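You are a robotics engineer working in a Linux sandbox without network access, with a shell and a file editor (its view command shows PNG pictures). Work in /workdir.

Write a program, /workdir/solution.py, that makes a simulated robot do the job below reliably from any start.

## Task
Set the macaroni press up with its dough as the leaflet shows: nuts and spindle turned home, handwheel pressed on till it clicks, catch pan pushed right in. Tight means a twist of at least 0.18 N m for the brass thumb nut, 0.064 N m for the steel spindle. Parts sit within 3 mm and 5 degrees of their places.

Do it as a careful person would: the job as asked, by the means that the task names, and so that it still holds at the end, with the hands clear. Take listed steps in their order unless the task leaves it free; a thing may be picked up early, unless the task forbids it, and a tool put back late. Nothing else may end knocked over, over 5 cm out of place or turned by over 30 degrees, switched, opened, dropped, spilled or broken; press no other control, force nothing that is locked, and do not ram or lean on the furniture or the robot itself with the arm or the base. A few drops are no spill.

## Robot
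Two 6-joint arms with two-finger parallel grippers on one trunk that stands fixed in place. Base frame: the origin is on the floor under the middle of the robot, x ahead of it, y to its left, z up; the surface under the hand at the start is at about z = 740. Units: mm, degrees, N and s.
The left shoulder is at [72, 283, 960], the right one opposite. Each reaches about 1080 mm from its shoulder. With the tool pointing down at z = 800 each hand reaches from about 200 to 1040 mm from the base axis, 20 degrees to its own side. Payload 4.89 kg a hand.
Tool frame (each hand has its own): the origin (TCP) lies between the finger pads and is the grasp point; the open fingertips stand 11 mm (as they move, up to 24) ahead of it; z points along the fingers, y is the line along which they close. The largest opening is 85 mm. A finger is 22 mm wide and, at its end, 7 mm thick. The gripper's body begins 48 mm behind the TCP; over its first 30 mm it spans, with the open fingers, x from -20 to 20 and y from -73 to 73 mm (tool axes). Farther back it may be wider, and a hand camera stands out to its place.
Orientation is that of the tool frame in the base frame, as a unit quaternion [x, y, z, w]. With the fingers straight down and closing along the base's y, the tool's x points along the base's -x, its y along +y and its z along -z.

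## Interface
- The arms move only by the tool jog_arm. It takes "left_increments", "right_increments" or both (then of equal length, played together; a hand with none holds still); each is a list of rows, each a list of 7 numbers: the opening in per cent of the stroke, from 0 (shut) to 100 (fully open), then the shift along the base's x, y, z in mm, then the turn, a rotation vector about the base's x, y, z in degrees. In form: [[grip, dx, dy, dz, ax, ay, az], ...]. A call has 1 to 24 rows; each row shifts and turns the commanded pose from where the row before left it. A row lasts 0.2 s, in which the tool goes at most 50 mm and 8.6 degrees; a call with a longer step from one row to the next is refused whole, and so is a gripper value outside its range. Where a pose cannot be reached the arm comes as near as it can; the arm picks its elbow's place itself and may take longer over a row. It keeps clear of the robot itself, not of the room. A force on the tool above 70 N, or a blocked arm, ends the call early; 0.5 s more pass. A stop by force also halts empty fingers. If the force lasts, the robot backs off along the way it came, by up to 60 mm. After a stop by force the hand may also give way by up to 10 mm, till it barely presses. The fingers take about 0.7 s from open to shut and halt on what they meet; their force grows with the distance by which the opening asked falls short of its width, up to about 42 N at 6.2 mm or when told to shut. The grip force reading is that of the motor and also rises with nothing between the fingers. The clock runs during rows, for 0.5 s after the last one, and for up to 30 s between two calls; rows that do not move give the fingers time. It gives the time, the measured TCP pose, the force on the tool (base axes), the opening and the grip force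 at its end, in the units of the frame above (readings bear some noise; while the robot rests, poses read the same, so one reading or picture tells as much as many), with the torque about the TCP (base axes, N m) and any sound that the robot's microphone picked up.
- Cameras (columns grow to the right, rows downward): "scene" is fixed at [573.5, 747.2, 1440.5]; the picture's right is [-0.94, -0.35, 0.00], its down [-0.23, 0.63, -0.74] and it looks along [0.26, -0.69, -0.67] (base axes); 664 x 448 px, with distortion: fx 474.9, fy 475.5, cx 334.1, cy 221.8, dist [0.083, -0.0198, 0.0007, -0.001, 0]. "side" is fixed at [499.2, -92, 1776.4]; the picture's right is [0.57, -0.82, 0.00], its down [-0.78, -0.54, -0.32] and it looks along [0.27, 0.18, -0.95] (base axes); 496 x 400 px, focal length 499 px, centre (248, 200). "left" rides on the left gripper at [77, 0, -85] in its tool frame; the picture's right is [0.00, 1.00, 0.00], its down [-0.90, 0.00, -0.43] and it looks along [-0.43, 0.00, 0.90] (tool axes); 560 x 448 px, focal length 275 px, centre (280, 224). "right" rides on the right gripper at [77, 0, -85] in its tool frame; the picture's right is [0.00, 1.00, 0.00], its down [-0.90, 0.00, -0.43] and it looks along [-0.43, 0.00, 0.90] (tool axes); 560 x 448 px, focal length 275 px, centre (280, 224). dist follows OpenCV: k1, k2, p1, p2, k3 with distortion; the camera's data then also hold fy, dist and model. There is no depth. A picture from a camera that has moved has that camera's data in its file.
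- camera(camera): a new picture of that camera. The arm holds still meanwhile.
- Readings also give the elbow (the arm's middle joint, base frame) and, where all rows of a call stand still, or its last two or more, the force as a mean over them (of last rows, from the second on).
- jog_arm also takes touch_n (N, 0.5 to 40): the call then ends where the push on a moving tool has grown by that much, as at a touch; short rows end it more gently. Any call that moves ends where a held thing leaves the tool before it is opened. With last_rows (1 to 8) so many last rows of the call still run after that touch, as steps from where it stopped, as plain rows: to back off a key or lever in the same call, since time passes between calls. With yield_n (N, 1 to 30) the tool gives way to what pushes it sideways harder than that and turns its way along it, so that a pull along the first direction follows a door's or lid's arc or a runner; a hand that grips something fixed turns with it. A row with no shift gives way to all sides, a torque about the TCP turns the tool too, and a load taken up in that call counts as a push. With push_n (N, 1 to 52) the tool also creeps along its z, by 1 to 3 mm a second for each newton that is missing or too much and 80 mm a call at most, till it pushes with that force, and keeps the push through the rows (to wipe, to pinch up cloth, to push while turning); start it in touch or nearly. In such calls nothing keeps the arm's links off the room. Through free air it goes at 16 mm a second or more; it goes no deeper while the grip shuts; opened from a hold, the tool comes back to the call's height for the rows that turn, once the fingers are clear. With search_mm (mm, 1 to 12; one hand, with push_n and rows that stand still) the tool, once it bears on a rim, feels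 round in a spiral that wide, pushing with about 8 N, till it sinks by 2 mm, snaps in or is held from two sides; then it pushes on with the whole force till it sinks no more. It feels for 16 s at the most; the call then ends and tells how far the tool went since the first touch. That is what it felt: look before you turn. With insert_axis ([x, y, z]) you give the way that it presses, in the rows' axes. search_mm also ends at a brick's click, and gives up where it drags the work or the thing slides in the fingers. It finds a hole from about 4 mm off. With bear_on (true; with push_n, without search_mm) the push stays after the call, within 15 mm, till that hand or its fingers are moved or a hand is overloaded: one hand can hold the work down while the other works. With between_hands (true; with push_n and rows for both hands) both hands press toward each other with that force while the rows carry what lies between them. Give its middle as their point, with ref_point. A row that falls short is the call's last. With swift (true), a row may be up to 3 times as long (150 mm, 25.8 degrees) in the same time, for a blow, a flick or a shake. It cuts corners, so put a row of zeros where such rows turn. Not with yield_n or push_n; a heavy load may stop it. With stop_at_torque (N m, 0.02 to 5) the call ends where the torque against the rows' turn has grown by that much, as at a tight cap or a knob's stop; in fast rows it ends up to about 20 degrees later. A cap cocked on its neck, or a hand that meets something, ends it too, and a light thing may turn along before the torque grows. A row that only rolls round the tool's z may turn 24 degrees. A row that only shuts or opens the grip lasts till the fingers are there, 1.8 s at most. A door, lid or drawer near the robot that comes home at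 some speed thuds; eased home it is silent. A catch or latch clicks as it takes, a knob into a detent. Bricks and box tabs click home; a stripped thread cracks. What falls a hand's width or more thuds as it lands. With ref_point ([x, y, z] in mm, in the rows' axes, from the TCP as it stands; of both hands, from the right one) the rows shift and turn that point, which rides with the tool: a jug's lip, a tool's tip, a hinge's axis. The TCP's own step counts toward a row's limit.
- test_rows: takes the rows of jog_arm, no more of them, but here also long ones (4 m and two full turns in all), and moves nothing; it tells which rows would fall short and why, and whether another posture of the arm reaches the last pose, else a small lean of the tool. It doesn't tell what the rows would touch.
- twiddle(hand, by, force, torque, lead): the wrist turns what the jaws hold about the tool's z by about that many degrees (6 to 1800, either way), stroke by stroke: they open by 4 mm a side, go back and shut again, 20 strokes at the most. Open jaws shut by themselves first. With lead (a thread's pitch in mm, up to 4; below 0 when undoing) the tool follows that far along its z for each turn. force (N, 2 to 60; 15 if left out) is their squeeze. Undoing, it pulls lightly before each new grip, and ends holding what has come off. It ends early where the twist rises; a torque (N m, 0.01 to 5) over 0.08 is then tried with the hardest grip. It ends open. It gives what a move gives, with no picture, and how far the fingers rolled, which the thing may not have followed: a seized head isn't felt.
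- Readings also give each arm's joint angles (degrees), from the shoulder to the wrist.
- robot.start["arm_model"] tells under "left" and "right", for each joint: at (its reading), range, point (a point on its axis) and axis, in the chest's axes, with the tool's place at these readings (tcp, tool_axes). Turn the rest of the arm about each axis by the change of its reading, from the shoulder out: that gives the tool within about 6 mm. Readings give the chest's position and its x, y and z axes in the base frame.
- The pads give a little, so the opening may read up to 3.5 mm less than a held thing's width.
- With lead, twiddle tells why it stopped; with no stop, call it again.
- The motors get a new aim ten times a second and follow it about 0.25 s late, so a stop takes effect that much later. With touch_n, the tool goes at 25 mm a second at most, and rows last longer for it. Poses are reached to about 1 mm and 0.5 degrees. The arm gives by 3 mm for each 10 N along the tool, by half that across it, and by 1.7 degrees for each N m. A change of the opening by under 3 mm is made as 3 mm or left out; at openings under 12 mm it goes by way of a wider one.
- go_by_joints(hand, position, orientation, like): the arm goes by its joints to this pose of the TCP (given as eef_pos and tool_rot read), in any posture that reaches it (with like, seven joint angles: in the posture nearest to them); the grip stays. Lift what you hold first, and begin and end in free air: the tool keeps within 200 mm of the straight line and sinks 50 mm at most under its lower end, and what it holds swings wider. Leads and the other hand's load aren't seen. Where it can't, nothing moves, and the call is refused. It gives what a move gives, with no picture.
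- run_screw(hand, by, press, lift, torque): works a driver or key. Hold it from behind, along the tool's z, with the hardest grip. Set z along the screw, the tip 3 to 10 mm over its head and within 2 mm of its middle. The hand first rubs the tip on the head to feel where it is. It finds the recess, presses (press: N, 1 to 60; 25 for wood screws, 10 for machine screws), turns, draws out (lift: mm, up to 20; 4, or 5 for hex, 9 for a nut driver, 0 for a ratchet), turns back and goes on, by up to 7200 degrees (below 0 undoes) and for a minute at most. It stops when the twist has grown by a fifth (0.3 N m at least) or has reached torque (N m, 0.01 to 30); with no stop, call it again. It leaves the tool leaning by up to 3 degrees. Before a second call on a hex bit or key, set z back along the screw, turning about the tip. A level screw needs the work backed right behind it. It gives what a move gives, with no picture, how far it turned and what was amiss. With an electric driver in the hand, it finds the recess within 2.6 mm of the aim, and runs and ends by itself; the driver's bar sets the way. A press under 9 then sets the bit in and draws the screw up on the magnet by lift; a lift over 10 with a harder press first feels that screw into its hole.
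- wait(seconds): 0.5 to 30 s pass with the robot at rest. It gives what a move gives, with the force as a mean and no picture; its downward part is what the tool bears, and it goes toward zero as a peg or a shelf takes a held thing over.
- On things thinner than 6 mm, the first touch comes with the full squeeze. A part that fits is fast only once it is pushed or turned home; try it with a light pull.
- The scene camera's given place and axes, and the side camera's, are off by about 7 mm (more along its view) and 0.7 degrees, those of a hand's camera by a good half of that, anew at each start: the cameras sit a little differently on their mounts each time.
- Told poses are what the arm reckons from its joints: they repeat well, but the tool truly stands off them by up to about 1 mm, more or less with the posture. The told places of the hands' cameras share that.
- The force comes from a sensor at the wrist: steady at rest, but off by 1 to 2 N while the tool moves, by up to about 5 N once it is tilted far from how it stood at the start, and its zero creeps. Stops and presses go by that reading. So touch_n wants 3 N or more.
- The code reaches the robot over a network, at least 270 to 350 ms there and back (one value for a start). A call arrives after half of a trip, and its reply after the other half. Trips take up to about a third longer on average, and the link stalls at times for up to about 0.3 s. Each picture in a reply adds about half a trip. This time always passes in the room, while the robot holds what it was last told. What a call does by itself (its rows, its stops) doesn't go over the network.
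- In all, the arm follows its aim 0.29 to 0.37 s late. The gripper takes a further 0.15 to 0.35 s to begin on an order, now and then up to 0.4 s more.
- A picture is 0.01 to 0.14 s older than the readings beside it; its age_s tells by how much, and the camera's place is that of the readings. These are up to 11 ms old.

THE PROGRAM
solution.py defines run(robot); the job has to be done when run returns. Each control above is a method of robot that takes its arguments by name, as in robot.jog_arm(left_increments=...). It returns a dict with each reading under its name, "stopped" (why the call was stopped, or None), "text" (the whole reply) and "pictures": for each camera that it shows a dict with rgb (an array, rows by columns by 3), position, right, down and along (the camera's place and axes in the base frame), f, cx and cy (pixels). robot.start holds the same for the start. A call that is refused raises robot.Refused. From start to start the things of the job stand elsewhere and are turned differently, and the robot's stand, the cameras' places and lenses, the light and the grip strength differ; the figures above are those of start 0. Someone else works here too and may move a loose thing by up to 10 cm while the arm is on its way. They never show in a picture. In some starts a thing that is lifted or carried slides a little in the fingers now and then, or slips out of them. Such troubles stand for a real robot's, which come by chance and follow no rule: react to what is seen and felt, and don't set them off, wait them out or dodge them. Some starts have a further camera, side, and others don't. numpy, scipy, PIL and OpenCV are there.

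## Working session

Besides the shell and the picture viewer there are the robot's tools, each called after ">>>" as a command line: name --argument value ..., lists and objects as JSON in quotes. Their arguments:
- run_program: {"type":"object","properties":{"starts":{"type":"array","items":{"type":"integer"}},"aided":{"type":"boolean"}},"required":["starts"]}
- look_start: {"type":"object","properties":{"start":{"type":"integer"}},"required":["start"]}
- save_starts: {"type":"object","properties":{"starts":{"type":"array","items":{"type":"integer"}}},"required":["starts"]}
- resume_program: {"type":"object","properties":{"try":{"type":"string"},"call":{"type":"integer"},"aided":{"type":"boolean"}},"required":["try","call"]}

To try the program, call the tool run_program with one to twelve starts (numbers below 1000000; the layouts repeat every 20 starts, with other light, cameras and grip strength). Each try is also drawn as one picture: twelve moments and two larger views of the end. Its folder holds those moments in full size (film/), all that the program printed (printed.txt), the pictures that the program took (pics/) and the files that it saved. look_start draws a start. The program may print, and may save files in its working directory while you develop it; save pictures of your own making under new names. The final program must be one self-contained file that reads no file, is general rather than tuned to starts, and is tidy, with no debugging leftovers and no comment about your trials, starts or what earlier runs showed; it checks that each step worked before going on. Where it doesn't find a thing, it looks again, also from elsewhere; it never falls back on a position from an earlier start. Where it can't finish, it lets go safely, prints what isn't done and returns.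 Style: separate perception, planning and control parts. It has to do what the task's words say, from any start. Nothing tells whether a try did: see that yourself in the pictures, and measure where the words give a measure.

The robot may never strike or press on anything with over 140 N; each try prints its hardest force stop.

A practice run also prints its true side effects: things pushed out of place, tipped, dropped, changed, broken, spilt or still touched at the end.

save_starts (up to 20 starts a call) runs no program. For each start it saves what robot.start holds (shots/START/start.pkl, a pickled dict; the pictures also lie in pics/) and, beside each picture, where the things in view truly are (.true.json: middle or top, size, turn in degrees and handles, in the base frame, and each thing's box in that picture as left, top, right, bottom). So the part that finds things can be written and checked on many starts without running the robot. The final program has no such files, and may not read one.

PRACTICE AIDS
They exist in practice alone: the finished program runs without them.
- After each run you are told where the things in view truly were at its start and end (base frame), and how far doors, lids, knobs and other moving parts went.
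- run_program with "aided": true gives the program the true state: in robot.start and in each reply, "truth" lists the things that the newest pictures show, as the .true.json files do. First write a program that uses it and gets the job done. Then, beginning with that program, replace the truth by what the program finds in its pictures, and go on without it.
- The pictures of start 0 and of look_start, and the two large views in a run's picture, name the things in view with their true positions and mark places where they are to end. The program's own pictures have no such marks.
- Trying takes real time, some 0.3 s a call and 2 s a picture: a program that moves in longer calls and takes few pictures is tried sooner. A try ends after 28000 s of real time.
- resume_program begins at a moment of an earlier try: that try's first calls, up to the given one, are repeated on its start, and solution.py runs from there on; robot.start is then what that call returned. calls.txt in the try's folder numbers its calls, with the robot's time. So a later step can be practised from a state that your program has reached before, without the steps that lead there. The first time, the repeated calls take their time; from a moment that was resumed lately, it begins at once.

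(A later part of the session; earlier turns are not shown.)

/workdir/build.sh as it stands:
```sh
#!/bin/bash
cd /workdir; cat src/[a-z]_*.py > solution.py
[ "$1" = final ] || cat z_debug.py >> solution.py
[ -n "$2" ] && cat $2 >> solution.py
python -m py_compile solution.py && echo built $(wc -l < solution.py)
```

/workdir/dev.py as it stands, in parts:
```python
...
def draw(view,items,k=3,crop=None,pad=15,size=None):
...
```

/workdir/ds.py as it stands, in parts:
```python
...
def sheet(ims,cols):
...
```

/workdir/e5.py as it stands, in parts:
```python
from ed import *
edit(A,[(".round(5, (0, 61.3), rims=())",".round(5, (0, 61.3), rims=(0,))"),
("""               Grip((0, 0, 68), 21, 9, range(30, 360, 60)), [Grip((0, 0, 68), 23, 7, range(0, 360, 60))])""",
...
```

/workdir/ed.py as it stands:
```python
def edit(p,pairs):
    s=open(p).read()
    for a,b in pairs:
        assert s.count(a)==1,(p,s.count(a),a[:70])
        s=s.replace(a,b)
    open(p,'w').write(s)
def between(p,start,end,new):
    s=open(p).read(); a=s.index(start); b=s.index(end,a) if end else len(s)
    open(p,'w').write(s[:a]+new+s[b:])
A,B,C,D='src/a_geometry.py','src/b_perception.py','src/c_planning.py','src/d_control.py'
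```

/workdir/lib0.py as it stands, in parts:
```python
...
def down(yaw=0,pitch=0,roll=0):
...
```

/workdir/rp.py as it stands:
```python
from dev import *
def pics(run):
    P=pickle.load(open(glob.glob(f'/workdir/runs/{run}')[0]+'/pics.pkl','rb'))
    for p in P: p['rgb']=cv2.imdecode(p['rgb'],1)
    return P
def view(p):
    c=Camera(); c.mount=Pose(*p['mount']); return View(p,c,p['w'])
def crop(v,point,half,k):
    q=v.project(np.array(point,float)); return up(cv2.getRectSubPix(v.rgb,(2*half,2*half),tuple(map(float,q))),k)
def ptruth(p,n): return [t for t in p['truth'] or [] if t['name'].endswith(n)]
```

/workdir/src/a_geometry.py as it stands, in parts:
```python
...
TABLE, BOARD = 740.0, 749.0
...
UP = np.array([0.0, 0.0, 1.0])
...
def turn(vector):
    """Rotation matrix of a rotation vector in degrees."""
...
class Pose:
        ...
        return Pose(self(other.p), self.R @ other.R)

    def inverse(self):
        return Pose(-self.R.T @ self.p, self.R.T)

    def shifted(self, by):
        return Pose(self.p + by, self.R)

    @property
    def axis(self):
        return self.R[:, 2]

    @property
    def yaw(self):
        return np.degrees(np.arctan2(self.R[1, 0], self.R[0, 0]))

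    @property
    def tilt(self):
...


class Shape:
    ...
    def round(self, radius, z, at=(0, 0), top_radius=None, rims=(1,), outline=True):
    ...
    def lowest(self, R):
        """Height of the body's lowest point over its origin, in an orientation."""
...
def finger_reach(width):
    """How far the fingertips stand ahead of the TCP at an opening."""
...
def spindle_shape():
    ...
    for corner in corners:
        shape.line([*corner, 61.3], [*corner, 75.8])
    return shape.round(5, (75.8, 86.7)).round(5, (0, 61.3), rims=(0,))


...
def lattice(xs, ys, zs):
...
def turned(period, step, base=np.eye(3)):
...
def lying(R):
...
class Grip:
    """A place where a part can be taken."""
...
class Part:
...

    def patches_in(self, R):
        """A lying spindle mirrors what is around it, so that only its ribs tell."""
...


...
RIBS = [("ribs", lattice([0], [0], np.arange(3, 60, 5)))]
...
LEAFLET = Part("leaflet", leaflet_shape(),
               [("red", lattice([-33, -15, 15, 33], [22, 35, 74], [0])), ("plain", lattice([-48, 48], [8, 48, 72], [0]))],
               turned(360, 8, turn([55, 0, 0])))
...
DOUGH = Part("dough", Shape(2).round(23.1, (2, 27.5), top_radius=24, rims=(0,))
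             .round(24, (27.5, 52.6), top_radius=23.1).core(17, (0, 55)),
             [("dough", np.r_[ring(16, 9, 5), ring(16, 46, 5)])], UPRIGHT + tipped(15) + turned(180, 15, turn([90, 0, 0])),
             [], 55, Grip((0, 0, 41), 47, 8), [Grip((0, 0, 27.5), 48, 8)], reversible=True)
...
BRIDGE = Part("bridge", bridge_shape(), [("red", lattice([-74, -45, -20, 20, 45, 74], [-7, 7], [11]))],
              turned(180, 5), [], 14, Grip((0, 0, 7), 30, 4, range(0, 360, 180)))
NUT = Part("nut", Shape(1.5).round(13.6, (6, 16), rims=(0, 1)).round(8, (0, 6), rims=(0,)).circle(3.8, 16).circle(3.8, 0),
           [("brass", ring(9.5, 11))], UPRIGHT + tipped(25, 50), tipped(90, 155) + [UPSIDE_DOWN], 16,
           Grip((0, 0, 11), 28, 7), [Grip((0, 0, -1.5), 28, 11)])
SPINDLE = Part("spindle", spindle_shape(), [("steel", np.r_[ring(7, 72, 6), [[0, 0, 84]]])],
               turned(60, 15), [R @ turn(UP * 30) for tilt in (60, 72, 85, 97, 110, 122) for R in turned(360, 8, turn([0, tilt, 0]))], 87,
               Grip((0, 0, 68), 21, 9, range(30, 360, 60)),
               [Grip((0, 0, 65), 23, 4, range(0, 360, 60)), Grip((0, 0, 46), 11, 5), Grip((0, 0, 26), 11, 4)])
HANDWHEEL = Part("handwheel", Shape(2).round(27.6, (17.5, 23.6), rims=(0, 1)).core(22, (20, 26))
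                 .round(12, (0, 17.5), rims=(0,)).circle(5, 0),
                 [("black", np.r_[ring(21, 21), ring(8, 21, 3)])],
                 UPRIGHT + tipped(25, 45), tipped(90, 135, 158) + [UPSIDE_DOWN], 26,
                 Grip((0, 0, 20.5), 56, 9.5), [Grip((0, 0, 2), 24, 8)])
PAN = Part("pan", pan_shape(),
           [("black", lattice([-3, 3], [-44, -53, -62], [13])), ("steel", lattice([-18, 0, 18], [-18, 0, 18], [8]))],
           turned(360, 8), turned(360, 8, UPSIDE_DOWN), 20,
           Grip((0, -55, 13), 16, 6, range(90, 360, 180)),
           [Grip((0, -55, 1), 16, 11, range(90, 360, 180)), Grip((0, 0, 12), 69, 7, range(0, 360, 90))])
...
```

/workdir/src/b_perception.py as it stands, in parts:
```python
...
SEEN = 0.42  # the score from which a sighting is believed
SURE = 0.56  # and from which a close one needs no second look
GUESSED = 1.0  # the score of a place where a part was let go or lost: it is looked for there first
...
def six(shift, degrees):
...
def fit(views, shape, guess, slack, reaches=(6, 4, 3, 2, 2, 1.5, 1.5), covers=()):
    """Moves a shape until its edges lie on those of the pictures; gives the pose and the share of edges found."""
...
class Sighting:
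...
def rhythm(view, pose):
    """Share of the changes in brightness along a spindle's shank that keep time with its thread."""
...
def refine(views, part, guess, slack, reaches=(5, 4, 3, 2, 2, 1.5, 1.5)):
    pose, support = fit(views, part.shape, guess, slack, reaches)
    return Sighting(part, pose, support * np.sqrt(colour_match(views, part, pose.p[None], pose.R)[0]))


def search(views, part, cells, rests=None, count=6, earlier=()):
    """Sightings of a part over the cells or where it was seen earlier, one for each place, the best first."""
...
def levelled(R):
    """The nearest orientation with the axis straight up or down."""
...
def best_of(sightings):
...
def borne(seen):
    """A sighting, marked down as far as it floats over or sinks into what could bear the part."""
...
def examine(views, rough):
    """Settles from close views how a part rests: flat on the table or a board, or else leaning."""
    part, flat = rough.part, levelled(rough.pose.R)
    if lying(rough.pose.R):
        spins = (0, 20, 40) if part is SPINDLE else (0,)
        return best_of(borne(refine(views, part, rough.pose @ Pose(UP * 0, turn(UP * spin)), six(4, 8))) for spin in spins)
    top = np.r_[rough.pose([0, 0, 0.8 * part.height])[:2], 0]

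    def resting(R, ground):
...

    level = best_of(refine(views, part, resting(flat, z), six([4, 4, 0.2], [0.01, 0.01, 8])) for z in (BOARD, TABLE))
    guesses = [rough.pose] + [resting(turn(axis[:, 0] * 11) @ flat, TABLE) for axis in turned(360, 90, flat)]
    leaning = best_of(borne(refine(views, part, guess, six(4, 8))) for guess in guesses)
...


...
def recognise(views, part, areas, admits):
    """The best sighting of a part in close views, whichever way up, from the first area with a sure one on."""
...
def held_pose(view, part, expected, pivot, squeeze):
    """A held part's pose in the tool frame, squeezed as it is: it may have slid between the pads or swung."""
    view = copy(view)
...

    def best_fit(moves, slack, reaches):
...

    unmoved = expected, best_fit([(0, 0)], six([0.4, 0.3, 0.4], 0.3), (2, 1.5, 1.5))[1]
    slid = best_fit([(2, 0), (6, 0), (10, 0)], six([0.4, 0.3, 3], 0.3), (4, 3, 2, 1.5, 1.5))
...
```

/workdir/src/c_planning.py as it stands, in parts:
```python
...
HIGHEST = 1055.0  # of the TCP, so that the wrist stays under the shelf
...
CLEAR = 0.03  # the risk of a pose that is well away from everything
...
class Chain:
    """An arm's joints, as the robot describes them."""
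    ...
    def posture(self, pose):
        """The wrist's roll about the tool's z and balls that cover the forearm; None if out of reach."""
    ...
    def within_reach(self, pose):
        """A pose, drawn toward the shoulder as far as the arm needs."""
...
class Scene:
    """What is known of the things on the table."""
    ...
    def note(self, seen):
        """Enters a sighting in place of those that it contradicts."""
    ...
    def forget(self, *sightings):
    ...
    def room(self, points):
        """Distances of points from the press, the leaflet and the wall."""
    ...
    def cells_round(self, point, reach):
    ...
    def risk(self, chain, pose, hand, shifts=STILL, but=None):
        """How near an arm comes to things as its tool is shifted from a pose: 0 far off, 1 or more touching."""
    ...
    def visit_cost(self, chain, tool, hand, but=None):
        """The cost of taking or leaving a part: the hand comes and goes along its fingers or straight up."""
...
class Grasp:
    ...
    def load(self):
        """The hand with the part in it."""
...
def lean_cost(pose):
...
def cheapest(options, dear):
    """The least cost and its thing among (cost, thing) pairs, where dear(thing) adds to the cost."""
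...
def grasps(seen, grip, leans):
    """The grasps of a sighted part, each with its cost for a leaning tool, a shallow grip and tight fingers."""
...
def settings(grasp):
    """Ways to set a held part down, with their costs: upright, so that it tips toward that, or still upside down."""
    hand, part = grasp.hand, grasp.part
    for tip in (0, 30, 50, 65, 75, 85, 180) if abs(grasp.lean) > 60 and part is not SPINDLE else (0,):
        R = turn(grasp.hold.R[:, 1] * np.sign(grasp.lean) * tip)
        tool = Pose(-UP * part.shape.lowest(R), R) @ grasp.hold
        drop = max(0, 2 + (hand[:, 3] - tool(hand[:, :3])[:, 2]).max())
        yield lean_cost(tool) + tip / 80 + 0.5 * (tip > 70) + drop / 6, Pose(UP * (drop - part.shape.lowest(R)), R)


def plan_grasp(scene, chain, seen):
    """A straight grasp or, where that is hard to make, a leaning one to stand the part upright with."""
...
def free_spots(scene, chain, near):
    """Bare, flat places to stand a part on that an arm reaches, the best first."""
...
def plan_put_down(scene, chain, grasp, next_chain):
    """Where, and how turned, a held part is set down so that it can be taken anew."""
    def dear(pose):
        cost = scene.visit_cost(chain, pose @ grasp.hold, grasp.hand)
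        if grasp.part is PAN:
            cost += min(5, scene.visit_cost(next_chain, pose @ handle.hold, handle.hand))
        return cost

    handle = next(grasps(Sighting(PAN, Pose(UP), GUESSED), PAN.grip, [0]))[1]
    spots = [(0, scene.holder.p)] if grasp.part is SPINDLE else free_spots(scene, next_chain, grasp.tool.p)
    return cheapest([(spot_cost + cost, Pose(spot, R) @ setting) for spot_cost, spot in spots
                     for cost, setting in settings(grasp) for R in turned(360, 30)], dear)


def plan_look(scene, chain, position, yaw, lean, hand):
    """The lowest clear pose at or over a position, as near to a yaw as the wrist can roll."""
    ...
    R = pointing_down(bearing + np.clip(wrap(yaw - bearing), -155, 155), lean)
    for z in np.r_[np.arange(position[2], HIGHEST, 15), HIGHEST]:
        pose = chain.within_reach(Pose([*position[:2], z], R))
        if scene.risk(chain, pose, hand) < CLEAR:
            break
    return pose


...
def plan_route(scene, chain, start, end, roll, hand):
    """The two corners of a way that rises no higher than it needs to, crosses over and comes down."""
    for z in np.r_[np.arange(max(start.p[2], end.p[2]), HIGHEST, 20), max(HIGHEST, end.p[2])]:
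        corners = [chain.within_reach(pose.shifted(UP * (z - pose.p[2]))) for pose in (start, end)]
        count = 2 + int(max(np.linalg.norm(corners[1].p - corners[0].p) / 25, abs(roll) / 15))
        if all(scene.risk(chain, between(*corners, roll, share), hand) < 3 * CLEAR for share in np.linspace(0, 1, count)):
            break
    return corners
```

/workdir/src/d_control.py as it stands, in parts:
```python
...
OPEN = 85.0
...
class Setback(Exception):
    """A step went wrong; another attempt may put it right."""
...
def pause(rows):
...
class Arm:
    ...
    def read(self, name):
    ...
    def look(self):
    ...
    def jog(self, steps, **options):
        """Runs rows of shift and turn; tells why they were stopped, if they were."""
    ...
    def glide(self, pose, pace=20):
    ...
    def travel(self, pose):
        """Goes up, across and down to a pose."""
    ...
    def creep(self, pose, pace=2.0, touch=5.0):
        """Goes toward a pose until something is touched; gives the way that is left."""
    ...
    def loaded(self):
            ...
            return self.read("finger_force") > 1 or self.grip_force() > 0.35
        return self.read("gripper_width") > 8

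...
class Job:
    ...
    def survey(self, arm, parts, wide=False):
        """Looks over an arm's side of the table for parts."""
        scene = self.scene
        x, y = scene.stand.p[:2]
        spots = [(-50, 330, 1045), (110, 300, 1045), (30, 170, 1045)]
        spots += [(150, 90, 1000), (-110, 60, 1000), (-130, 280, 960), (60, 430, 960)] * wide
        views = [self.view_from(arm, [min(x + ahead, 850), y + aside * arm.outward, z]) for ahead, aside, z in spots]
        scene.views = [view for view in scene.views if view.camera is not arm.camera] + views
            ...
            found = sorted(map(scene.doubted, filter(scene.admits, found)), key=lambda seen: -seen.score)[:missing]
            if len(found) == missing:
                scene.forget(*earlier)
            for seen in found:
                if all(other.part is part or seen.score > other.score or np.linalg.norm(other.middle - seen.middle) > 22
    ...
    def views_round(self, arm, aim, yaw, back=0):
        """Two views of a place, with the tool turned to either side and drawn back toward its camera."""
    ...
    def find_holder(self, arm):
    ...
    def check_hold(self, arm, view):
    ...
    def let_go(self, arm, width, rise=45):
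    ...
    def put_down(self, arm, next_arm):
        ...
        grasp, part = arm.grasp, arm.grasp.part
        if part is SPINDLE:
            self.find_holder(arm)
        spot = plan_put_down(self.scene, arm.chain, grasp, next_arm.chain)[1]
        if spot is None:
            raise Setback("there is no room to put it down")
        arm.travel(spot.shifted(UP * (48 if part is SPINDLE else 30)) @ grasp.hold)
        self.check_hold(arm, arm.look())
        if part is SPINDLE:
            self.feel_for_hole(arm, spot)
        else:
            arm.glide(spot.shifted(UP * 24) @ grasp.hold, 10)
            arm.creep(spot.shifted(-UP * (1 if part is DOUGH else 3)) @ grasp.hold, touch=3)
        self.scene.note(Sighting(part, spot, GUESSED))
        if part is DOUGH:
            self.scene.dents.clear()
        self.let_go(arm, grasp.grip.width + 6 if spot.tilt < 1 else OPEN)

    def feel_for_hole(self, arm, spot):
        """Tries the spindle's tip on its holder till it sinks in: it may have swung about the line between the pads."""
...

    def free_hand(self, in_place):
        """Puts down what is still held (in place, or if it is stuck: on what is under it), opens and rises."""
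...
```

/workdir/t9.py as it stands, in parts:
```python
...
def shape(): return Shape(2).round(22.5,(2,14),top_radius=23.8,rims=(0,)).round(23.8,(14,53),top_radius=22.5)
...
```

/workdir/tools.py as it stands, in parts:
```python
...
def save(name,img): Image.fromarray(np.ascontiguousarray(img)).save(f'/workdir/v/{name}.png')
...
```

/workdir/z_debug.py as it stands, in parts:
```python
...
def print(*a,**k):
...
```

```bash
cd /workdir && cat > e6.py <<'EOF'
from ed import *
edit(B,[
("""    pose, support = fit(views, part.shape, guess, slack, reaches)
    return Sighting(""","""    pose, support = fit(views, part.shape, guess, slack, reaches)
    if part.patches_in(pose.R) is RIBS:
        support *= min(1, 0.5 + 1.5 * max(rhythm(view, pose) for view in views))
    return Sighting("""),
("""    unmoved = expected, best_fit(""","""    if part is SPINDLE and expected.tilt < 170:
        return best_fit([(0, 0), (0, -7), (0, 7)], six([2, 1, 3], [4, 6, 6]), (9, 7, 5, 3, 2, 1.5, 1.5))
    unmoved = expected, best_fit("""),
])
edit(C,[
("""    @property
    def hand(self):""","""    @property
    def lays(self):
        \"\"\"Whether it is a grasp of the spindle that serves only to lay it where there is more room.\"\"\"
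        return self.part is SPINDLE and (self.grip.width < 15 or not -35 < self.lean < 65)

    @property
    def hand(self):"""),
("""    \"\"\"Ways to set a held part down, with their costs: upright, so that it tips toward that, or still upside down.\"\"\"
    hand, part = grasp.hand, grasp.part
    for tip in (0, 30, 50, 65, 75, 85, 180) if abs(grasp.lean) > 60 and part is not SPINDLE else (0,):
        R = turn(grasp.hold.R[:, 1] * np.sign(grasp.lean) * tip)
        tool = Pose(-UP * part.shape.lowest(R), R) @ grasp.hold
        drop = max(0, 2 + (hand[:, 3] - tool(hand[:, :3])[:, 2]).max())
        yield lean_cost(tool) + tip / 80 + 0.5 * (tip > 70) + drop / 6, Pose(UP * (drop - part.shape.lowest(R)), R)
""","""    \"\"\"Ways to set a held part down, with their costs: upright, so that it tips toward that, or as it lay.\"\"\"
    hand, part = grasp.hand, grasp.part
    tips = {86: 1.1} if grasp.lays else {0: 0, 30: 0.4, 50: 0.6, 65: 0.8, 75: 1.4, 85: 1.6, 180: 2.7}
    for tip in tips if grasp.lays or abs(grasp.lean) > 60 else (0,):
        R = turn(grasp.hold.R[:, 1] * np.copysign(tip, grasp.lean))
        pose = Pose(-R[:, 2] * [1, 1, 0] * part.height / 2 - UP * part.shape.lowest(R), R)
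        drop = max(0, 2 + (hand[:, 3] - (pose @ grasp.hold)(hand[:, :3])[:, 2]).max())
        yield lean_cost(pose @ grasp.hold) + tips[tip] + drop / 6, pose.shifted(UP * drop)
"""),
("""        cost = scene.visit_cost(chain, pose @ grasp.hold, grasp.hand)
        if grasp.part is PAN:
            cost += min(5, scene.visit_cost(next_chain, pose @ handle.hold, handle.hand))
        return cost

    handle = next(grasps(Sighting(PAN, Pose(UP), GUESSED), PAN.grip, [0]))[1]
    spots = [(0, scene.holder.p)] if grasp.part is SPINDLE else free_spots(scene, next_chain, grasp.tool.p)
""","""        cost = scene.visit_cost(chain, pose @ grasp.hold, grasp.hand)
        if cost < 5 and (part is PAN or grasp.lays):
            grip, lean = (PAN.grip, 0) if part is PAN else (SPINDLE.other_grips[0], 45)
            cost += min(5, cheapest(grasps(Sighting(part, pose, GUESSED), grip, [lean]),
                                    lambda later: scene.visit_cost(next_chain, later.tool, later.hand))[0])
        return cost

    part = grasp.part
    spots = [(0, scene.holder.p)] if part is SPINDLE and not grasp.lays else free_spots(scene, next_chain, grasp.tool.p)
"""),
("""    for z in np.r_[np.arange(position[2], HIGHEST, 15), HIGHEST]:
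        pose = chain.within_reach(Pose([*position[:2], z], R))
        if scene.risk(chain, pose, hand) < CLEAR:
            break
    return pose
""","""    y = max(position[1], scene.stand.p[1] - 460) if scene.stand else position[1]
    poses = (chain.within_reach(Pose([position[0], y, z], R)) for z in np.r_[np.arange(position[2], HIGHEST, 15), HIGHEST])
    return first_clear(poses, lambda pose: scene.risk(chain, pose, hand), CLEAR)
"""),
("""def plan_look(""","""def first_clear(options, risk, margin):
    \"\"\"The first option whose risk is within a margin of none or, failing that, of the least.\"\"\"
    rated = []
    for option in options:
        rated.append((risk(option), option))
        if rated[-1][0] < margin:
            return option
    return next(option for value, option in rated if value <= min(value for value, _ in rated) + margin)


def plan_look("""),
("""    for z in np.r_[np.arange(max(start.p[2], end.p[2]), HIGHEST, 20), max(HIGHEST, end.p[2])]:
        corners = [chain.within_reach(pose.shifted(UP * (z - pose.p[2]))) for pose in (start, end)]
        count = 2 + int(max(np.linalg.norm(corners[1].p - corners[0].p) / 25, abs(roll) / 15))
        if all(scene.risk(chain, between(*corners, roll, share), hand) < 3 * CLEAR for share in np.linspace(0, 1, count)):
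            break
    return corners
""","""    def risk(corners):
        count = 2 + int(max(np.linalg.norm(corners[1].p - corners[0].p) / 25, abs(roll) / 15))
        risks = [scene.risk(chain, between(*corners, roll, share), hand) for share in np.linspace(0, 1, count)]
        return max(risks) + 0.02 * (HIGHEST - corners[0].p[2]) * np.isinf(max(risks))

    heights = np.r_[np.arange(max(start.p[2], end.p[2]), HIGHEST, 20), max(HIGHEST, end.p[2])]
    return first_clear(([chain.within_reach(pose.shifted(UP * (z - pose.p[2]))) for pose in (start, end)] for z in heights),
                       risk, 3 * CLEAR)
"""),
("""        risks = [scene.risk(chain, between(*corners, roll, share), hand) for share in np.linspace(0, 1, count)]
        return max(risks) + 0.02 * (HIGHEST - corners[0].p[2]) * np.isinf(max(risks))
""","""        return max(scene.risk(chain, between(*corners, roll, share), hand) for share in np.linspace(0, 1, count))
"""),
("""    return next(option for value, option in rated if value <= min(value for value, _ in rated) + margin)
""","""    least = min(value for value, _ in rated)
    return next((option for value, option in rated if value < least + margin / 3), rated[-1][1])
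"""),
("""    \"\"\"The first option whose risk is within a margin of none or, failing that, of the least.\"\"\"""",
"""    \"\"\"The first option whose risk is under a margin; failing that, the first that is about as good as any.\"\"\""""),
])
edit(D,[
('return self.read("gripper_width") > 8','return self.read("gripper_width") > 5'),
("""            if len(found) == missing:
                scene.forget(*earlier)
""","""            if len(found) == missing:
                scene.forget(*(seen for seen in earlier if seen.score < SURE or found[-1].score > SURE))
"""),
("""        if part is SPINDLE:
            self.find_holder(arm)
        spot = plan_put_down(self.scene, arm.chain, grasp, next_arm.chain)[1]
        if spot is None:
            raise Setback("there is no room to put it down")
        arm.travel(spot.shifted(UP * (48 if part is SPINDLE else 30)) @ grasp.hold)
        self.check_hold(arm, arm.look())
        if part is SPINDLE:
            self.feel_for_hole(arm, spot)
        else:
            arm.glide(spot.shifted(UP * 24) @ grasp.hold, 10)
            arm.creep(spot.shifted(-UP * (1 if part is DOUGH else 3)) @ grasp.hold, touch=3)
""","""        in_holder = part is SPINDLE and not grasp.lays
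        if in_holder:
            self.find_holder(arm)
        cost, spot = plan_put_down(self.scene, arm.chain, grasp, next_arm.chain)
        if cost > 12:
            raise Setback("there is no room to put it down")
        above = spot.shifted(UP * (46 if in_holder else 30))
        arm.travel(above @ grasp.hold)
        self.check_hold(arm, arm.look())
        arm.glide(above.shifted(-UP * 6) @ grasp.hold, 10)
        goal = spot.shifted(-UP * (1 if part is DOUGH else 3)) @ grasp.hold
        if arm.creep(goal, touch=3) > 22 and in_holder:
            arm.jog(pause(3), push_n=8, search_mm=6, insert_axis=[0, 0, -1])
            if arm.creep(Pose([*arm.pose.p[:2], goal.p[2]], arm.pose.R)) > 22:
                raise Setback("it does not go into its holder")
"""),
("""        self.let_go(arm, grasp.grip.width + 6 if spot.tilt < 1 else OPEN)
""","""        self.let_go(arm, grasp.grip.width + 6 if spot.tilt < 1 or grasp.lays else OPEN)
"""),
("""        scene = self.scene
        middle = scene.holder.p if scene.holder else arm.pose.p
        for reach in (60, 300):
            views = self.views_round(arm, np.r_[middle[:2], 900 + reach / 3], 40)
""","""        \"\"\"Looks, past the held spindle, for the block in which it stands.\"\"\"
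        scene = self.scene
        middle = (scene.holder or arm.pose).p
        for reach, aside in ((50, 55), (250, -80)):
            views = self.views_round(arm, [middle[0], middle[1] + aside, 900 + reach / 3], 40)
"""),
])
between(D,"    def feel_for_hole(","    def free_hand(","")
EOF
python e6.py && cat > t58.py <<'EOF'
from rp import *
import re
ims=[]
for d in sorted(glob.glob('runs/028*')):
    P=pics(d.split('/')[1]); last=None
    for i,p in enumerate(P):
        if not p['held'] or not ptruth(p,'spindle'): continue
        hold=Pose(*p['held'][1:]); e=hold.inverse()
        if e.tilt>170: continue
        key=(tuple(hold.p.round(1)))
        n=sum(1 for q in P[:i] if q['held'] and np.allclose(q['held'][1],hold.p))
        if n not in (0,1,2): continue
        v=view(p); t=ptruth(p,'spindle')[0]
        pose,sup=held_pose(v,SPINDLE,e,e([0,0,68]),1)
        w0,w=v.tool@e,v.tool@pose; mid=lambda q:q([0,0,43.4])-t['centre']
        lean=np.degrees(np.arctan2(-hold.axis@np.cross(hold.R[:,1],UP),-hold.axis[2]))
        print(d[-3:],i,f'lean {lean:.0f} sup {sup:.2f} true t{t["tilt"]} before t{w0.tilt:.0f} {mid(w0).round(1)} after t{w.tilt:.0f} {mid(w).round(1)}')
        if n==0: ims.append(draw(v,[(SPINDLE.shape,w)],1,size=300))
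save('sp',sheet(ims,6))
EOF
python t58.py
```

```text
140 24 lean 90 sup 0.64 true t90 before t90 [0.7 0.3 0.5] after t90 [2.  0.5 0.1]
140 25 lean 90 sup 0.66 true t90 before t90 [1.1 0.5 1.2] after t90 [ 2.  -0.1  0.8]
140 26 lean 90 sup 0.66 true t89 before t90 [1.6 0.4 1.1] after t89 [ 2.4 -1.  -0. ]
140 37 lean -60 sup 0.66 true t61 before t60 [ 1.4 -0.7  0.9] after t63 [ 1.8 -1.   0.1]
140 38 lean -60 sup 0.75 true t61 before t60 [1.4 0.7 1.1] after t58 [ 5.7  3.3 -5.8]
140 39 lean -60 sup 0.76 true t61 before t60 [1.3 0.6 0.6] after t58 [ 5.4  3.1 -5.9]
142 22 lean 45 sup 0.77 true t43 before t45 [ 2.5 -0.5  2.1] after t41 [ 3.5 -1.3 -3.1]
142 23 lean 45 sup 0.76 true t43 before t45 [1.8 1.3 1.8] after t42 [1.5 1.  0.2]
142 24 lean 45 sup 0.67 true t2 before t0 [1.5 0.9 1.5] after t5 [-0.2 -1.2  0.2]
142 56 lean -60 sup 0.66 true t57 before t60 [ 1.4 -1.4  2.3] after t56 [2.6 0.  0.6]
142 57 lean -60 sup 0.58 true t58 before t60 [ 0.4 -0.   1.7] after t59 [ 2.3 -1.1  0.1]
142 58 lean -60 sup 0.61 true t58 before t60 [0.6 0.2 2.1] after t55 [ 2.  -0.5  2.5]
142 76 lean -45 sup 0.72 true t43 before t45 [ 1.2 -0.7  1.8] after t43 [ 2.5  0.9 -0.1]
142 77 lean -45 sup 0.59 true t43 before t45 [ 0.  -0.1  2.3] after t41 [ 3.8 -3.1 -3. ]
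142 78 lean -45 sup 0.60 true t43 before t45 [ 0.6 -0.   2.6] after t43 [ 1.8 -0.4  1.6]
142 93 lean -45 sup 0.72 true t45 before t45 [ 1.2 -0.6  1.9] after t45 [ 2.2 -0.1  0.9]
142 94 lean -45 sup 0.57 true t45 before t45 [1.3 0.5 1.6] after t52 [-1.4  2.7  4.7]
142 95 lean -45 sup 0.60 true t45 before t45 [ 1.7 -0.3  1.9] after t52 [-1.2  2.   5.3]
142 113 lean -45 sup 0.72 true t44 before t45 [0.7 0.1 1.9] after t45 [1.8 0.6 0.9]
142 114 lean -45 sup 0.55 true t44 before t45 [0.9 0.4 1.6] after t51 [-2.   2.7  4.9]
142 115 lean -45 sup 0.60 true t44 before t45 [1.7 0.5 2.5] after t51 [-1.6  3.   6.4]
142 130 lean -45 sup 0.72 true t44 before t45 [ 1.4 -0.3  1.8] after t44 [2.7 0.4 0.7]
142 131 lean -45 sup 0.55 true t44 before t45 [2.  0.1 1.5] after t46 [ 4.  -1.7 -2.4]
142 132 lean -45 sup 0.59 true t44 before t45 [ 1.7 -0.1  2.5] after t44 [ 2.6 -1.1  1.3]
142 150 lean -45 sup 0.72 true t44 before t45 [1.6 0.2 1.5] after t45 [2.7 1.  0.4]
142 151 lean -45 sup 0.56 true t44 before t45 [1.8 0.2 2. ] after t43 [ 5.  -2.8 -2.9]
142 152 lean -45 sup 0.59 true t44 before t45 [1.8 0.2 1.4] after t44 [ 2.4 -0.2  0.9]
142 167 lean -45 sup 0.71 true t44 before t45 [1.8 0.1 2.1] after t45 [2.9 0.7 1. ]
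142 168 lean -45 sup 0.58 true t44 before t45 [1.3 0.3 2.2] after t43 [ 4.5 -2.6 -2.9]
142 169 lean -45 sup 0.58 true t45 before t45 [1.1 0.6 1.3] after t43 [ 4.2 -2.5 -3.9]
142 187 lean -45 sup 0.73 true t44 before t45 [ 1.6 -0.6  1.8] after t45 [2.3 0.3 0.8]
142 188 lean -45 sup 0.60 true t44 before t45 [ 1.3 -0.   1.4] after t42 [ 5.4 -3.4 -4.4]
142 189 lean -45 sup 0.61 true t44 before t45 [ 0.8 -0.   1.7] after t42 [ 4.8 -3.4 -4.2]
142 204 lean -45 sup 0.72 true t44 before t45 [ 1.8 -0.5  1.6] after t44 [2.5 0.  0.8]
142 205 lean -45 sup 0.60 true t44 before t45 [0.8 0.1 2.2] after t42 [ 4.8 -3.6 -4.1]
142 206 lean -45 sup 0.61 true t44 before t45 [1.9 0.4 2.1] after t43 [ 5.  -2.6 -3. ]
142 224 lean -45 sup 0.73 true t45 before t45 [ 1.3 -0.   1.8] after t45 [2.4 0.9 1. ]
142 225 lean -45 sup 0.61 true t44 before t45 [0.9 0.1 1.7] after t42 [ 4.9 -3.6 -4. ]
142 226 lean -45 sup 0.60 true t44 before t45 [ 1.1 -0.3  2.2] after t42 [ 4.4 -3.3 -2.6]
142 241 lean -45 sup 0.70 true t44 before t45 [ 1.3 -0.1  1.7] after t44 [2.7 0.9 0.7]
142 242 lean -45 sup 0.59 true t44 before t45 [1.5 0.  2.1] after t43 [ 5.  -3.2 -3. ]
142 243 lean -45 sup 0.62 true t44 before t45 [1.5 0.3 2.4] after t42 [ 4.7 -2.9 -2.4]
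145 24 lean -45 sup 0.81 true t44 before t45 [ 0.2 -0.5  2. ] after t45 [ 1.5  0.6 -0.1]
145 25 lean -45 sup 0.67 true t44 before t45 [0.4 0.4 1.9] after t42 [ 4.  -3.3 -4.2]
145 26 lean -45 sup 0.67 true t44 before t45 [0.2 0.3 1.8] after t43 [ 3.2 -2.7 -3.3]
145 41 lean -45 sup 0.77 true t44 before t45 [ 0.4 -0.4  1. ] after t45 [ 1.8  0.3 -0.4]
145 42 lean -45 sup 0.69 true t44 before t45 [0.2 0.4 1. ] after t43 [ 3.1 -2.9 -4.2]
145 43 lean -45 sup 0.68 true t44 before t45 [0.4 0.5 1.6] after t43 [ 3.4 -3.  -3.9]
146 24 lean -90 sup 0.68 true t89 before t90 [ 0.2 -1.   1.5] after t86 [ 0.9 -1.7 -1. ]
146 25 lean -90 sup 0.60 true t89 before t90 [ 1.4 -0.1  1.5] after t93 [ 1.3 -0.4  1.8]
146 26 lean -90 sup 0.61 true t89 before t90 [ 1.2 -0.8  2. ] after t93 [ 1.2 -1.   2.4]
146 43 lean -30 sup 0.76 true t29 before t30 [ 1.7 -1.6  1.1] after t32 [ 1.  -2.   1.5]
146 44 lean -30 sup 0.65 true t29 before t30 [ 0.3 -1.3  1.3] after t30 [ 1.4 -2.3 -0.9]
146 45 lean -30 sup 0.66 true t29 before t30 [ 0.4 -1.2  1.4] after t29 [ 1.4 -2.2 -0.6]
146 64 lean 75 sup 0.59 true t78 before t75 [ 0.6 -1.  -1. ] after t78 [ 2.7 -2.5 -1. ]
146 65 lean 75 sup 0.69 true t78 before t75 [ 0.9 -2.  -1. ] after t78 [ 2.4 -0.6 -0.6]
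146 66 lean 75 sup 0.76 true t2 before t0 [1.6 0.6 1.7] after t3 [ 1.9 -0.6 -0.3]
146 78 lean -60 sup 0.67 true t55 before t60 [ 1.1 -0.   4.2] after t55 [ 2.5 -1.6  0.2]
146 79 lean -60 sup 0.75 true t55 before t60 [ 0.1 -1.3  3.8] after t56 [ 2.  -0.4 -0.5]
146 80 lean -60 sup 0.71 true t55 before t60 [ 0.1 -1.5  4.5] after t56 [ 2.1 -0.5  0.1]
146 95 lean -45 sup 0.64 true t45 before t45 [ 0.6 -0.7  2.4] after t46 [ 1.9 -1.9  0.3]
146 96 lean -45 sup 0.80 true t45 before t45 [ 0.2 -0.3  1.5] after t45 [ 1.4 -0.1  0.5]
146 97 lean -45 sup 0.77 true t45 before t45 [ 0.7 -1.4  1.8] after t45 [ 1.9 -1.1  0.6]
151 24 lean 75 sup 0.67 true t82 before t75 [-2.9 -0.4 -1.1] after t79 [ 0.1 -2.1 -4.3]
151 25 lean 75 sup 0.76 true t81 before t75 [-0.1 -1.9 -0.6] after t81 [ 1.   0.5 -0.7]
151 26 lean 75 sup 0.79 true t7 before t1 [0.1 2.5 0.9] after t5 [ 1.2  0.5 -0.8]
151 37 lean 90 sup 0.74 true t87 before t90 [-0.5  0.4  2.1] after t88 [0.2 0.3 0.3]
151 38 lean 90 sup 0.68 true t87 before t90 [-0.9 -0.4  1.2] after t87 [-0.1 -0.8 -0.3]
151 39 lean 90 sup 0.69 true t87 before t90 [-0.7  0.4  1.8] after t87 [0.1 0.1 0.3]
151 163 lean 60 sup 0.73 true t59 before t60 [-0.4 -0.5  1.2] after t59 [-0.1 -0.2  0.4]
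151 164 lean 60 sup 0.69 true t59 before t60 [-1.  -0.5  1.3] after t60 [-0.3 -1.1  0.2]
151 165 lean 60 sup 0.70 true t59 before t60 [-1.3 -0.6  0.6] after t60 [-0.6 -1.2 -0.5]
154 42 lean -60 sup 0.78 true t52 before t60 [-1.1 -1.4  3.9] after t53 [ 2.  1. -1.]
154 43 lean -60 sup 0.61 true t52 before t60 [-1.6  2.2  4.3] after t54 [ 0.9 -0.2 -0.4]
154 44 lean -60 sup 0.65 true t52 before t60 [-1.4  1.4  3.7] after t53 [ 1.2 -0.8 -0.7]
```

```bash
cd /workdir && cat > t58.py <<'EOF'
from rp import *
import re
data=[]
for d in sorted(glob.glob('runs/028*')):
    P=pics(d.split('/')[1])
    for i,p in enumerate(P):
        if not p['held'] or not ptruth(p,'spindle'): continue
        hold=Pose(*p['held'][1:]); e=hold.inverse()
        n=sum(1 for q in P[:i] if q['held'] and np.allclose(q['held'][1],hold.p))
        if e.tilt>170 or n>2 or (d[-3:]=='142' and i>140): continue
        v=view(p); w=copy(v); w.tool=Pose(np.zeros(3)); data.append((v,w,e,ptruth(p,'spindle')[0]))
def test(name,f):
    E=[]
    for v,w,e,t in data:
        q=v.tool@f(w,e); d=q([0,0,43.4])-t['centre']-[1,0,0.3]; E.append((np.linalg.norm(np.cross(d,q.axis)),abs(q.tilt-t['tilt'])))
    E=np.array(E); print(name,'median',np.median(E,0),'p90',np.percentile(E,90,axis=0),'max',E.max(0))
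def mk(swings,slack,reaches,shape=SPINDLE.shape):
    def f(w,e):
        pv=e([0,0,66]); G=[Pose(pv,turn([0,s,0]))@e.shifted(-pv) for s in swings]
        return max((fit([w],shape,g,slack,reaches) for g in G),key=lambda r:r[1])[0]
    return f
test('nominal',lambda w,e:e)
test('now',mk((0,-7,7),six([2,1,3],[4,6,6]),(9,7,5,3,2,1.5,1.5)))
for re_ in ((5,4,3,2,1.5,1.5),(3,2,1.5,1.5)):
  for sl in (six(1,[2,2,4]),six(0.4,[0.6,0.6,2])):
    test(f'{re_} {sl[0]}',mk((0,-3,3,-6,6,-9,9),sl,re_))
EOF
python t58.py
```

```text
nominal median [1.56 1.22] p90 [3.4  5.52] max [5.16 8.15]
now median [1.32 0.77] p90 [5.71 3.89] max [8.23 6.79]
(5, 4, 3, 2, 1.5, 1.5) 1.0 median [1.46 0.67] p90 [5.79 7.26] max [ 7.39 12.61]
(5, 4, 3, 2, 1.5, 1.5) 0.4 median [1.21 1.21] p90 [3.67 6.09] max [4.46 9.5 ]
(3, 2, 1.5, 1.5) 1.0 median [1.47 0.79] p90 [4.04 5.57] max [5.7  9.05]
(3, 2, 1.5, 1.5) 0.4 median [1.16 1.05] p90 [2.7  5.44] max [4.06 8.08]
```

```bash
cd /workdir && cat > e7.py <<'EOF'
from ed import *
edit(A,[(".round(5, (0, 61.3), rims=(0,))",".round(5, (0, 61.3), rims=())"),
("""    def patches_in(self, R):""","""    def on_side(self, tilt=None):
        \"\"\"The orientation in which it lies on level ground, or at another tilt, with its top toward x.\"\"\"
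        return turn([0, tilt or 85.7, 0]) @ turn(UP * 30) if self is SPINDLE else turn([0, 90, 0])

    def patches_in(self, R):"""),
("""    def on_side(self, tilt=None):
        \"\"\"The orientation in which it lies on level ground, or at another tilt, with its top toward x.\"\"\"
        return turn([0, tilt or 85.7, 0]) @ turn(UP * 30) if self is SPINDLE else turn([0, 90, 0])
""","""    @property
    def on_side(self):
        \"\"\"The orientation in which it lies on level ground with its top toward x.\"\"\"
        return turn([0, 85.7, 0]) @ turn(UP * 30) if self is SPINDLE else turn([0, 90, 0])
""")])
edit(B,[("""    if part is SPINDLE and expected.tilt < 170:
        return best_fit([(0, 0), (0, -7), (0, 7)], six([2, 1, 3], [4, 6, 6]), (9, 7, 5, 3, 2, 1.5, 1.5))
""",""),
("""    part, flat = rough.part, levelled(rough.pose.R)
    if lying(rough.pose.R):
        spins = (0, 20, 40) if part is SPINDLE else (0,)
        return best_of(borne(refine(views, part, rough.pose @ Pose(UP * 0, turn(UP * spin)), six(4, 8))) for spin in spins)
""","""    part, R = rough.part, rough.pose.R
    flat = turn(UP * np.degrees(np.arctan2(R[1, 2], R[0, 2]))) @ part.on_side if lying(R) else levelled(R)
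"""),
("[resting(turn(axis[:, 0] * 11) @ flat, TABLE) for axis in turned(360, 90, flat)]","[resting(turn(axes[:, 1] * 11) @ flat, TABLE) for axes in turned(360, 90, flat)]"),
])
edit(D,[("search_mm=6, insert","search_mm=10, insert")])
EOF
python e7.py && cat t32.py && cat > t59.py <<'EOF'
from rp import *
import re,sys
from multiprocessing import Pool
jobs=[]; done=set()
for d in sorted(glob.glob('runs/028*')):
    P=pics(d.split('/')[1]); L=open(d+'/log.txt').read()
    for i in re.findall(r'recognise spindle (\[[\d, ]*\])',L):
        i=eval(i); t=[t for k in range(i[-1]+1) for t in ptruth(P[k],'spindle')][-1]
        key=(d,*np.round(np.array(t['centre'])/3))
        if len(i)==4 and key not in done and np.linalg.norm((view(P[i[0]]).tool.p-t['centre'])[:2])<40: done.add(key); jobs.append((d[-3:],i,[P[k] for k in i],t))
def go(a):
    s,idx,ps,t=a
    vs=[view(p) for p in ps]; sc=Scene(); sc.stand=Pose(*ps[0]['stand']); x,y=vs[0].tool.p[:2]
    r=recognise(vs,SPINDLE,[sc.cells_round([x,y],70)],sc.admits)
    return s,idx,t,r and (r.pose.p,r.pose.R,r.score)
R=Pool(2).map(go,jobs,1)
for s,idx,t,r in R: print(s,idx[0],t['tilt'],r and f"{r[2]:.2f} t{Pose(*r[:2]).tilt:.0f} {(Pose(*r[:2])([0,0,43.4])-t['centre']).round(1)}")
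pickle.dump(R,open('/tmp/lying.pkl','wb'))
EOF
time OMP_NUM_THREADS=1 python t59.py
```

```text
from rp import *
import time
from multiprocessing import Pool
PARTS=dict(die=DIE,barrel=BARREL,dough=DOUGH,plunger=PLUNGER,pan=PAN,bridge=BRIDGE,nut0=NUT,nut1=NUT,spindle=SPINDLE,handwheel=HANDWHEEL)
def one(s):
    d=ld(s); out=[]
    for n,part in PARTS.items():
        side=SIDE[n]; ks=[f'{side}:{n}_{c}' for c in 'ab']
        if not all(k in d for k in ks): out.append(f'{n}:--'); continue
        V=[View(d[k]['pic'] if 'pic' in d[k] else d[k],camera_of(s,side),85) for k in ks]
        t=true_of(d,n); x,y=t['centre'][:2]; r=40+30*(part is PAN)
        cells=lattice(x+np.arange(-r,r,2.5),y+np.arange(-r,r,2.5),[TABLE,BOARD])
        e=[]
        for rests in (part.rests,part.fallen):
            for q in search(V,part,cells,rests)[:1]:
                if q.score>SEEN: q=examine(V,q); e.append((q,evidence(V,q)))
        b=max(e,key=lambda a:a[1]*(1.1 if a[0].pose.tilt<60 else 1))
        riv=[f'{ev/b[1]:.2f}@{q.pose.tilt:.0f}' for q,ev in e if abs(q.pose.tilt-b[0].pose.tilt)>15 and ev>0.4*b[1]]
        out.append(f"{n[:4]} {np.linalg.norm(b[0].middle-t['centre'])-17.5*(part is PAN):.1f}/{b[0].pose.tilt-t.get('tilt',0):.0f} {' '.join(riv)}")
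    return f'{s}: '+' | '.join(out)
if __name__=='__main__':
    d=ld(0); k=[k for k in d if k!='start'][-1]; print(k,d[k].keys())
    for r in Pool(2).map(one,list(RUNS)): print(r)
140 19 90 0.62 t91 [ 1.2 -0.9  0.9]
140 32 85 0.76 t84 [ 1.5 -1.1  0.8]
142 17 75 0.62 t77 [2.7 0.2 2.2]
142 25 0 0.50 t0 [2.3 0.4 0.8]
142 33 94 0.65 t96 [ 1.8 -0.   2. ]
142 51 86 0.59 t88 [ 1.6 -0.8  2.6]
142 71 76 0.66 t77 [ 2.  -0.6  2.7]
142 88 80 0.65 t80 [ 1.9 -0.1  1.7]
142 108 78 0.66 t79 [ 2.1 -0.7  2.1]
145 19 82 0.72 t83 [1.6 0.4 2.2]
145 36 78 0.72 t78 [ 1.  -0.5  1.3]
146 19 124 0.69 t125 [ 1.9 -1.2  1.4]
146 38 56 0.78 t57 [ 1.5 -1.9  2. ]
146 54 86 0.73 t86 [ 1.2 -0.9  1.2]
146 59 86 0.70 t83 [ 2.3 -0.7 -0.3]
146 73 86 0.69 t91 [ 1.9 -0.4  3.8]
146 90 77 0.54 t83 [ 1.9  0.  -1.5]
151 19 77 0.70 t78 [-0.7  0.5  0.7]
151 32 96 0.69 t97 [-0.5 -0.1  1.1]
151 158 86 0.74 t87 [-0.9 -0.8  1.1]
154 19 84 0.71 t88 [ 1.3 -0.4  3.3]
real	1m35.511s
user	2m57.302s
sys	0m0.555s
```

```bash
cd /workdir && ls shots | head -3; cat > t60.py <<'EOF'
from rp import *
import time
from multiprocessing import Pool
R=pickle.load(open('/tmp/lying.pkl','rb'))
start=pickle.load(open('shots/0/start.pkl','rb')); ch=Chain(start,'right')
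def go(s):
    P=pics('028_start'+s); sc=Scene(); sc.stand=Pose(*P[13]['stand']); V=sc.views=[view(P[i]) for i in (4,5,6)]
    x,y=sc.stand.p[:2]; f=search(V,LEAFLET,lattice(np.arange(x+90,1100,5),np.arange(-300,400,5),[TABLE])); sc.leaflet=f[0].pose if f and f[0].score>SEEN else None
    cells=sc.cells(np.arange(330,980,3),y-np.arange(0,560,3))
    for part in (BRIDGE,NUT,SPINDLE,HANDWHEEL):
        for q in list(filter(sc.admits,search(V,part,cells,part.rests,12)))[:1+(part is NUT)]: sc.note(q)
    sc.loose=[q for q in sc.loose if q.part is not SPINDLE]; out=[]
    for s_,idx,t,r in R:
        if s_!=s or not t['tilt']: continue
        seen=Sighting(SPINDLE,Pose(*r[:2]),r[2]); txt=f'{s} {idx[0]} t{t["tilt"]}'; t0=time.time()
        for k in range(2):
            c,g=plan_grasp(sc,ch,seen)
            txt+=f' | {c:.2f} '+(f'z{g.grip.middle[2]} lean {g.lean} sp{g.spare} t{g.tool.tilt:.0f} in{(g.hold.p-g.grip.middle)@g.hold.axis+finger_reach(g.grip.width):.0f}' if g else '')
            if not g: break
            c,spot=plan_put_down(sc,ch,g,ch); txt+=f' put {c:.2f} '+(f'{spot.p.round()} t{spot.tilt:.0f} roll{ch.posture(spot@g.hold)[0]:.0f}' if spot else '')
            if not g.lays or not spot: break
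            seen=Sighting(SPINDLE,spot,1)
        out.append(txt+f' {time.time()-t0:.0f}s')
    return '\n'.join(out)
print('\n'.join(Pool(2).map(go,['140','142','145','146','151','154'],1)))
EOF
time OMP_NUM_THREADS=1 python t60.py
```

```text
0
1
10multiprocessing.pool.RemoteTraceback: 
"""
Traceback (most recent call last):
  File "/workdir/t60.py", line 20, in go
    c,spot=plan_put_down(sc,ch,g,ch); txt+=f' put {c:.2f} '+(f'{spot.p.round()} t{spot.tilt:.0f} roll{ch.posture(spot@g.hold)[0]:.0f}' if spot else '')
           ~~~~~~~~~~~~~^^^^^^^^^^^^
  File "/workdir/src/c_planning.py", line 359, in plan_put_down
    spots = [(0, scene.holder.p)] if part is SPINDLE and not grasp.lays else free_spots(scene, next_chain, grasp.tool.p)
                 ^^^^^^^^^^^^^^
AttributeError: 'NoneType' object has no attribute 'p'
"""

The above exception was the direct cause of the following exception:

Traceback (most recent call last):
  File "/workdir/t60.py", line 25, in <module>
    print('\n'.join(Pool(2).map(go,['140','142','145','146','151','154'],1)))
                    ~~~~~~~~~~~^^^^^^^^^^^^^^^^^^^^^^^^^^^^^^^^^^^^^^^^^^^^
AttributeError: 'NoneType' object has no attribute 'p'

real	1m18.931s
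user	2m2.610s
sys	0m0.564s
```

```bash
cd /workdir && sed -i 's/    sc.loose=\[q for q in sc.loose if q.part is not SPINDLE\]; out=\[\]/    sc.loose=[q for q in sc.loose if q.part is not SPINDLE]; out=[]; sc.holder=Pose([*ptruth(P[13],"spindle")[0]["centre"][:2],BOARD])/' t60.py && time OMP_NUM_THREADS=1 python t60.py
```

```text
140 19 t90 | 1.45 z65 lean 90 sp20 t170 in4 put 2.03 [ 773. -417.  746.] t86 roll-67 | 1.06 z65 lean 60 sp20 t154 in4 put 0.61 [ 811. -260.  749.] t0 roll-22 7s
140 32 t85 | 1.68 z65 lean 90 sp20 t162 in4 put 2.01 [ 773. -424.  746.] t86 roll-68 | 1.06 z65 lean 60 sp20 t154 in4 put 0.61 [ 811. -260.  749.] t0 roll-22 8s
142 17 t75 | 1.11 z65 lean 45 sp20 t147 in1 put 0.25 [ 759. -413.  749.] t0 roll-10 1s
142 33 t94 | 1.25 z65 lean 60 sp20 t144 in4 put 0.60 [ 759. -413.  749.] t0 roll-38 1s
142 51 t86 | 1.02 z65 lean 60 sp20 t152 in4 put 0.60 [ 759. -413.  749.] t0 roll-38 1s
142 71 t76 | 0.85 z65 lean 45 sp20 t148 in4 put 0.25 [ 759. -413.  749.] t0 roll-10 1s
142 88 t80 | 0.85 z65 lean 45 sp20 t145 in4 put 0.25 [ 759. -413.  749.] t0 roll-10 1s
142 108 t78 | 0.87 z65 lean 45 sp20 t146 in4 put 0.25 [ 759. -413.  749.] t0 roll-10 1s
145 19 t82 | 1.07 z68 lean 45 sp20 t142 in6 put 0.25 [ 718. -279.  749.] t0 roll1 1s
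145 36 t78 | 0.90 z65 lean 45 sp20 t147 in4 put 0.25 [ 718. -279.  749.] t0 roll1 1s
146 19 t124 | 1.45 z46 lean 105 sp20 t160 in5 put 2.16 [ 773. -543.  746.] t86 roll-83 | 1.03 z65 lean 45 sp20 t139 in4 put 0.26 [ 723. -401.  749.] t0 roll-44 7s
146 38 t56 | 0.76 z65 lean 45 sp20 t167 in4 put 0.26 [ 723. -401.  749.] t0 roll-44 2s
146 54 t86 | 1.61 z26 lean 90 sp20 t176 in4 put 1.99 [ 617. -517.  746.] t86 roll-23 | 1.02 z65 lean 45 sp20 t139 in4 put 0.26 [ 723. -401.  749.] t0 roll-44 7s
146 59 t86 | 1.84 z26 lean 75 sp20 t172 in1 put 1.90 [ 632. -520.  746.] t86 roll-20 | 1.02 z65 lean 45 sp20 t139 in4 put 0.26 [ 723. -401.  749.] t0 roll-44 10s
146 73 t86 | 3.69 z26 lean -105 sp20 t146 in-2 put 6.62 [ 718. -527.  746.] t86 roll-18 | 1.49 z46 lean -90 sp20 t176 in5 put 6.28 [ 713. -549.  746.] t86 roll8 28s
146 90 t77 | 1.62 z26 lean 90 sp20 t161 in4 put 3.09 [ 633. -534.  746.] t86 roll-39 | 1.51 z46 lean 90 sp20 t176 in5 put 2.83 [ 633. -534.  746.] t86 roll-38 19s
151 19 t77 | 1.43 z26 lean -75 sp20 t177 in4 put 2.06 [ 758. -491.  746.] t86 roll109 | 1.04 z65 lean 45 sp20 t139 in4 put 0.25 [ 764. -317.  749.] t0 roll-2 8s
151 32 t96 | 1.80 z65 lean 90 sp20 t156 in1 put 1.95 [ 773. -489.  746.] t86 roll-73 | 1.03 z65 lean 45 sp20 t139 in4 put 0.25 [ 764. -317.  749.] t0 roll-2 10s
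151 158 t86 | 1.12 z65 lean 45 sp20 t138 in4 put 0.25 [ 764. -317.  749.] t0 roll-2 1s
154 19 t84 | 1.38 z65 lean 60 sp20 t151 in1 put 0.61 [ 770. -215.  749.] t0 roll30 2s
real	1m38.037s
user	2m26.228s
sys	0m0.544s
```

```bash
cd /workdir && python - <<'EOF'
from ed import *
edit(A,[("""               [Grip((0, 0, 65), 23, 4, range(0, 360, 60)), Grip((0, 0, 46), 11, 5), Grip((0, 0, 26), 11, 4)])""",
"""               [Grip((0, 0, z), width, 4, range(0, 360, 60)) for z, width in ((65, 23), (46, 11), (26, 11))])""")])
EOF
sed -i "s/^_CYCLES.*/_CYCLES,_LIMIT,_TILT=3,650,12; ATTEMPTS=5/" x_drop.py && ./build.sh debug x_drop.py
```

```text
built 1966
```

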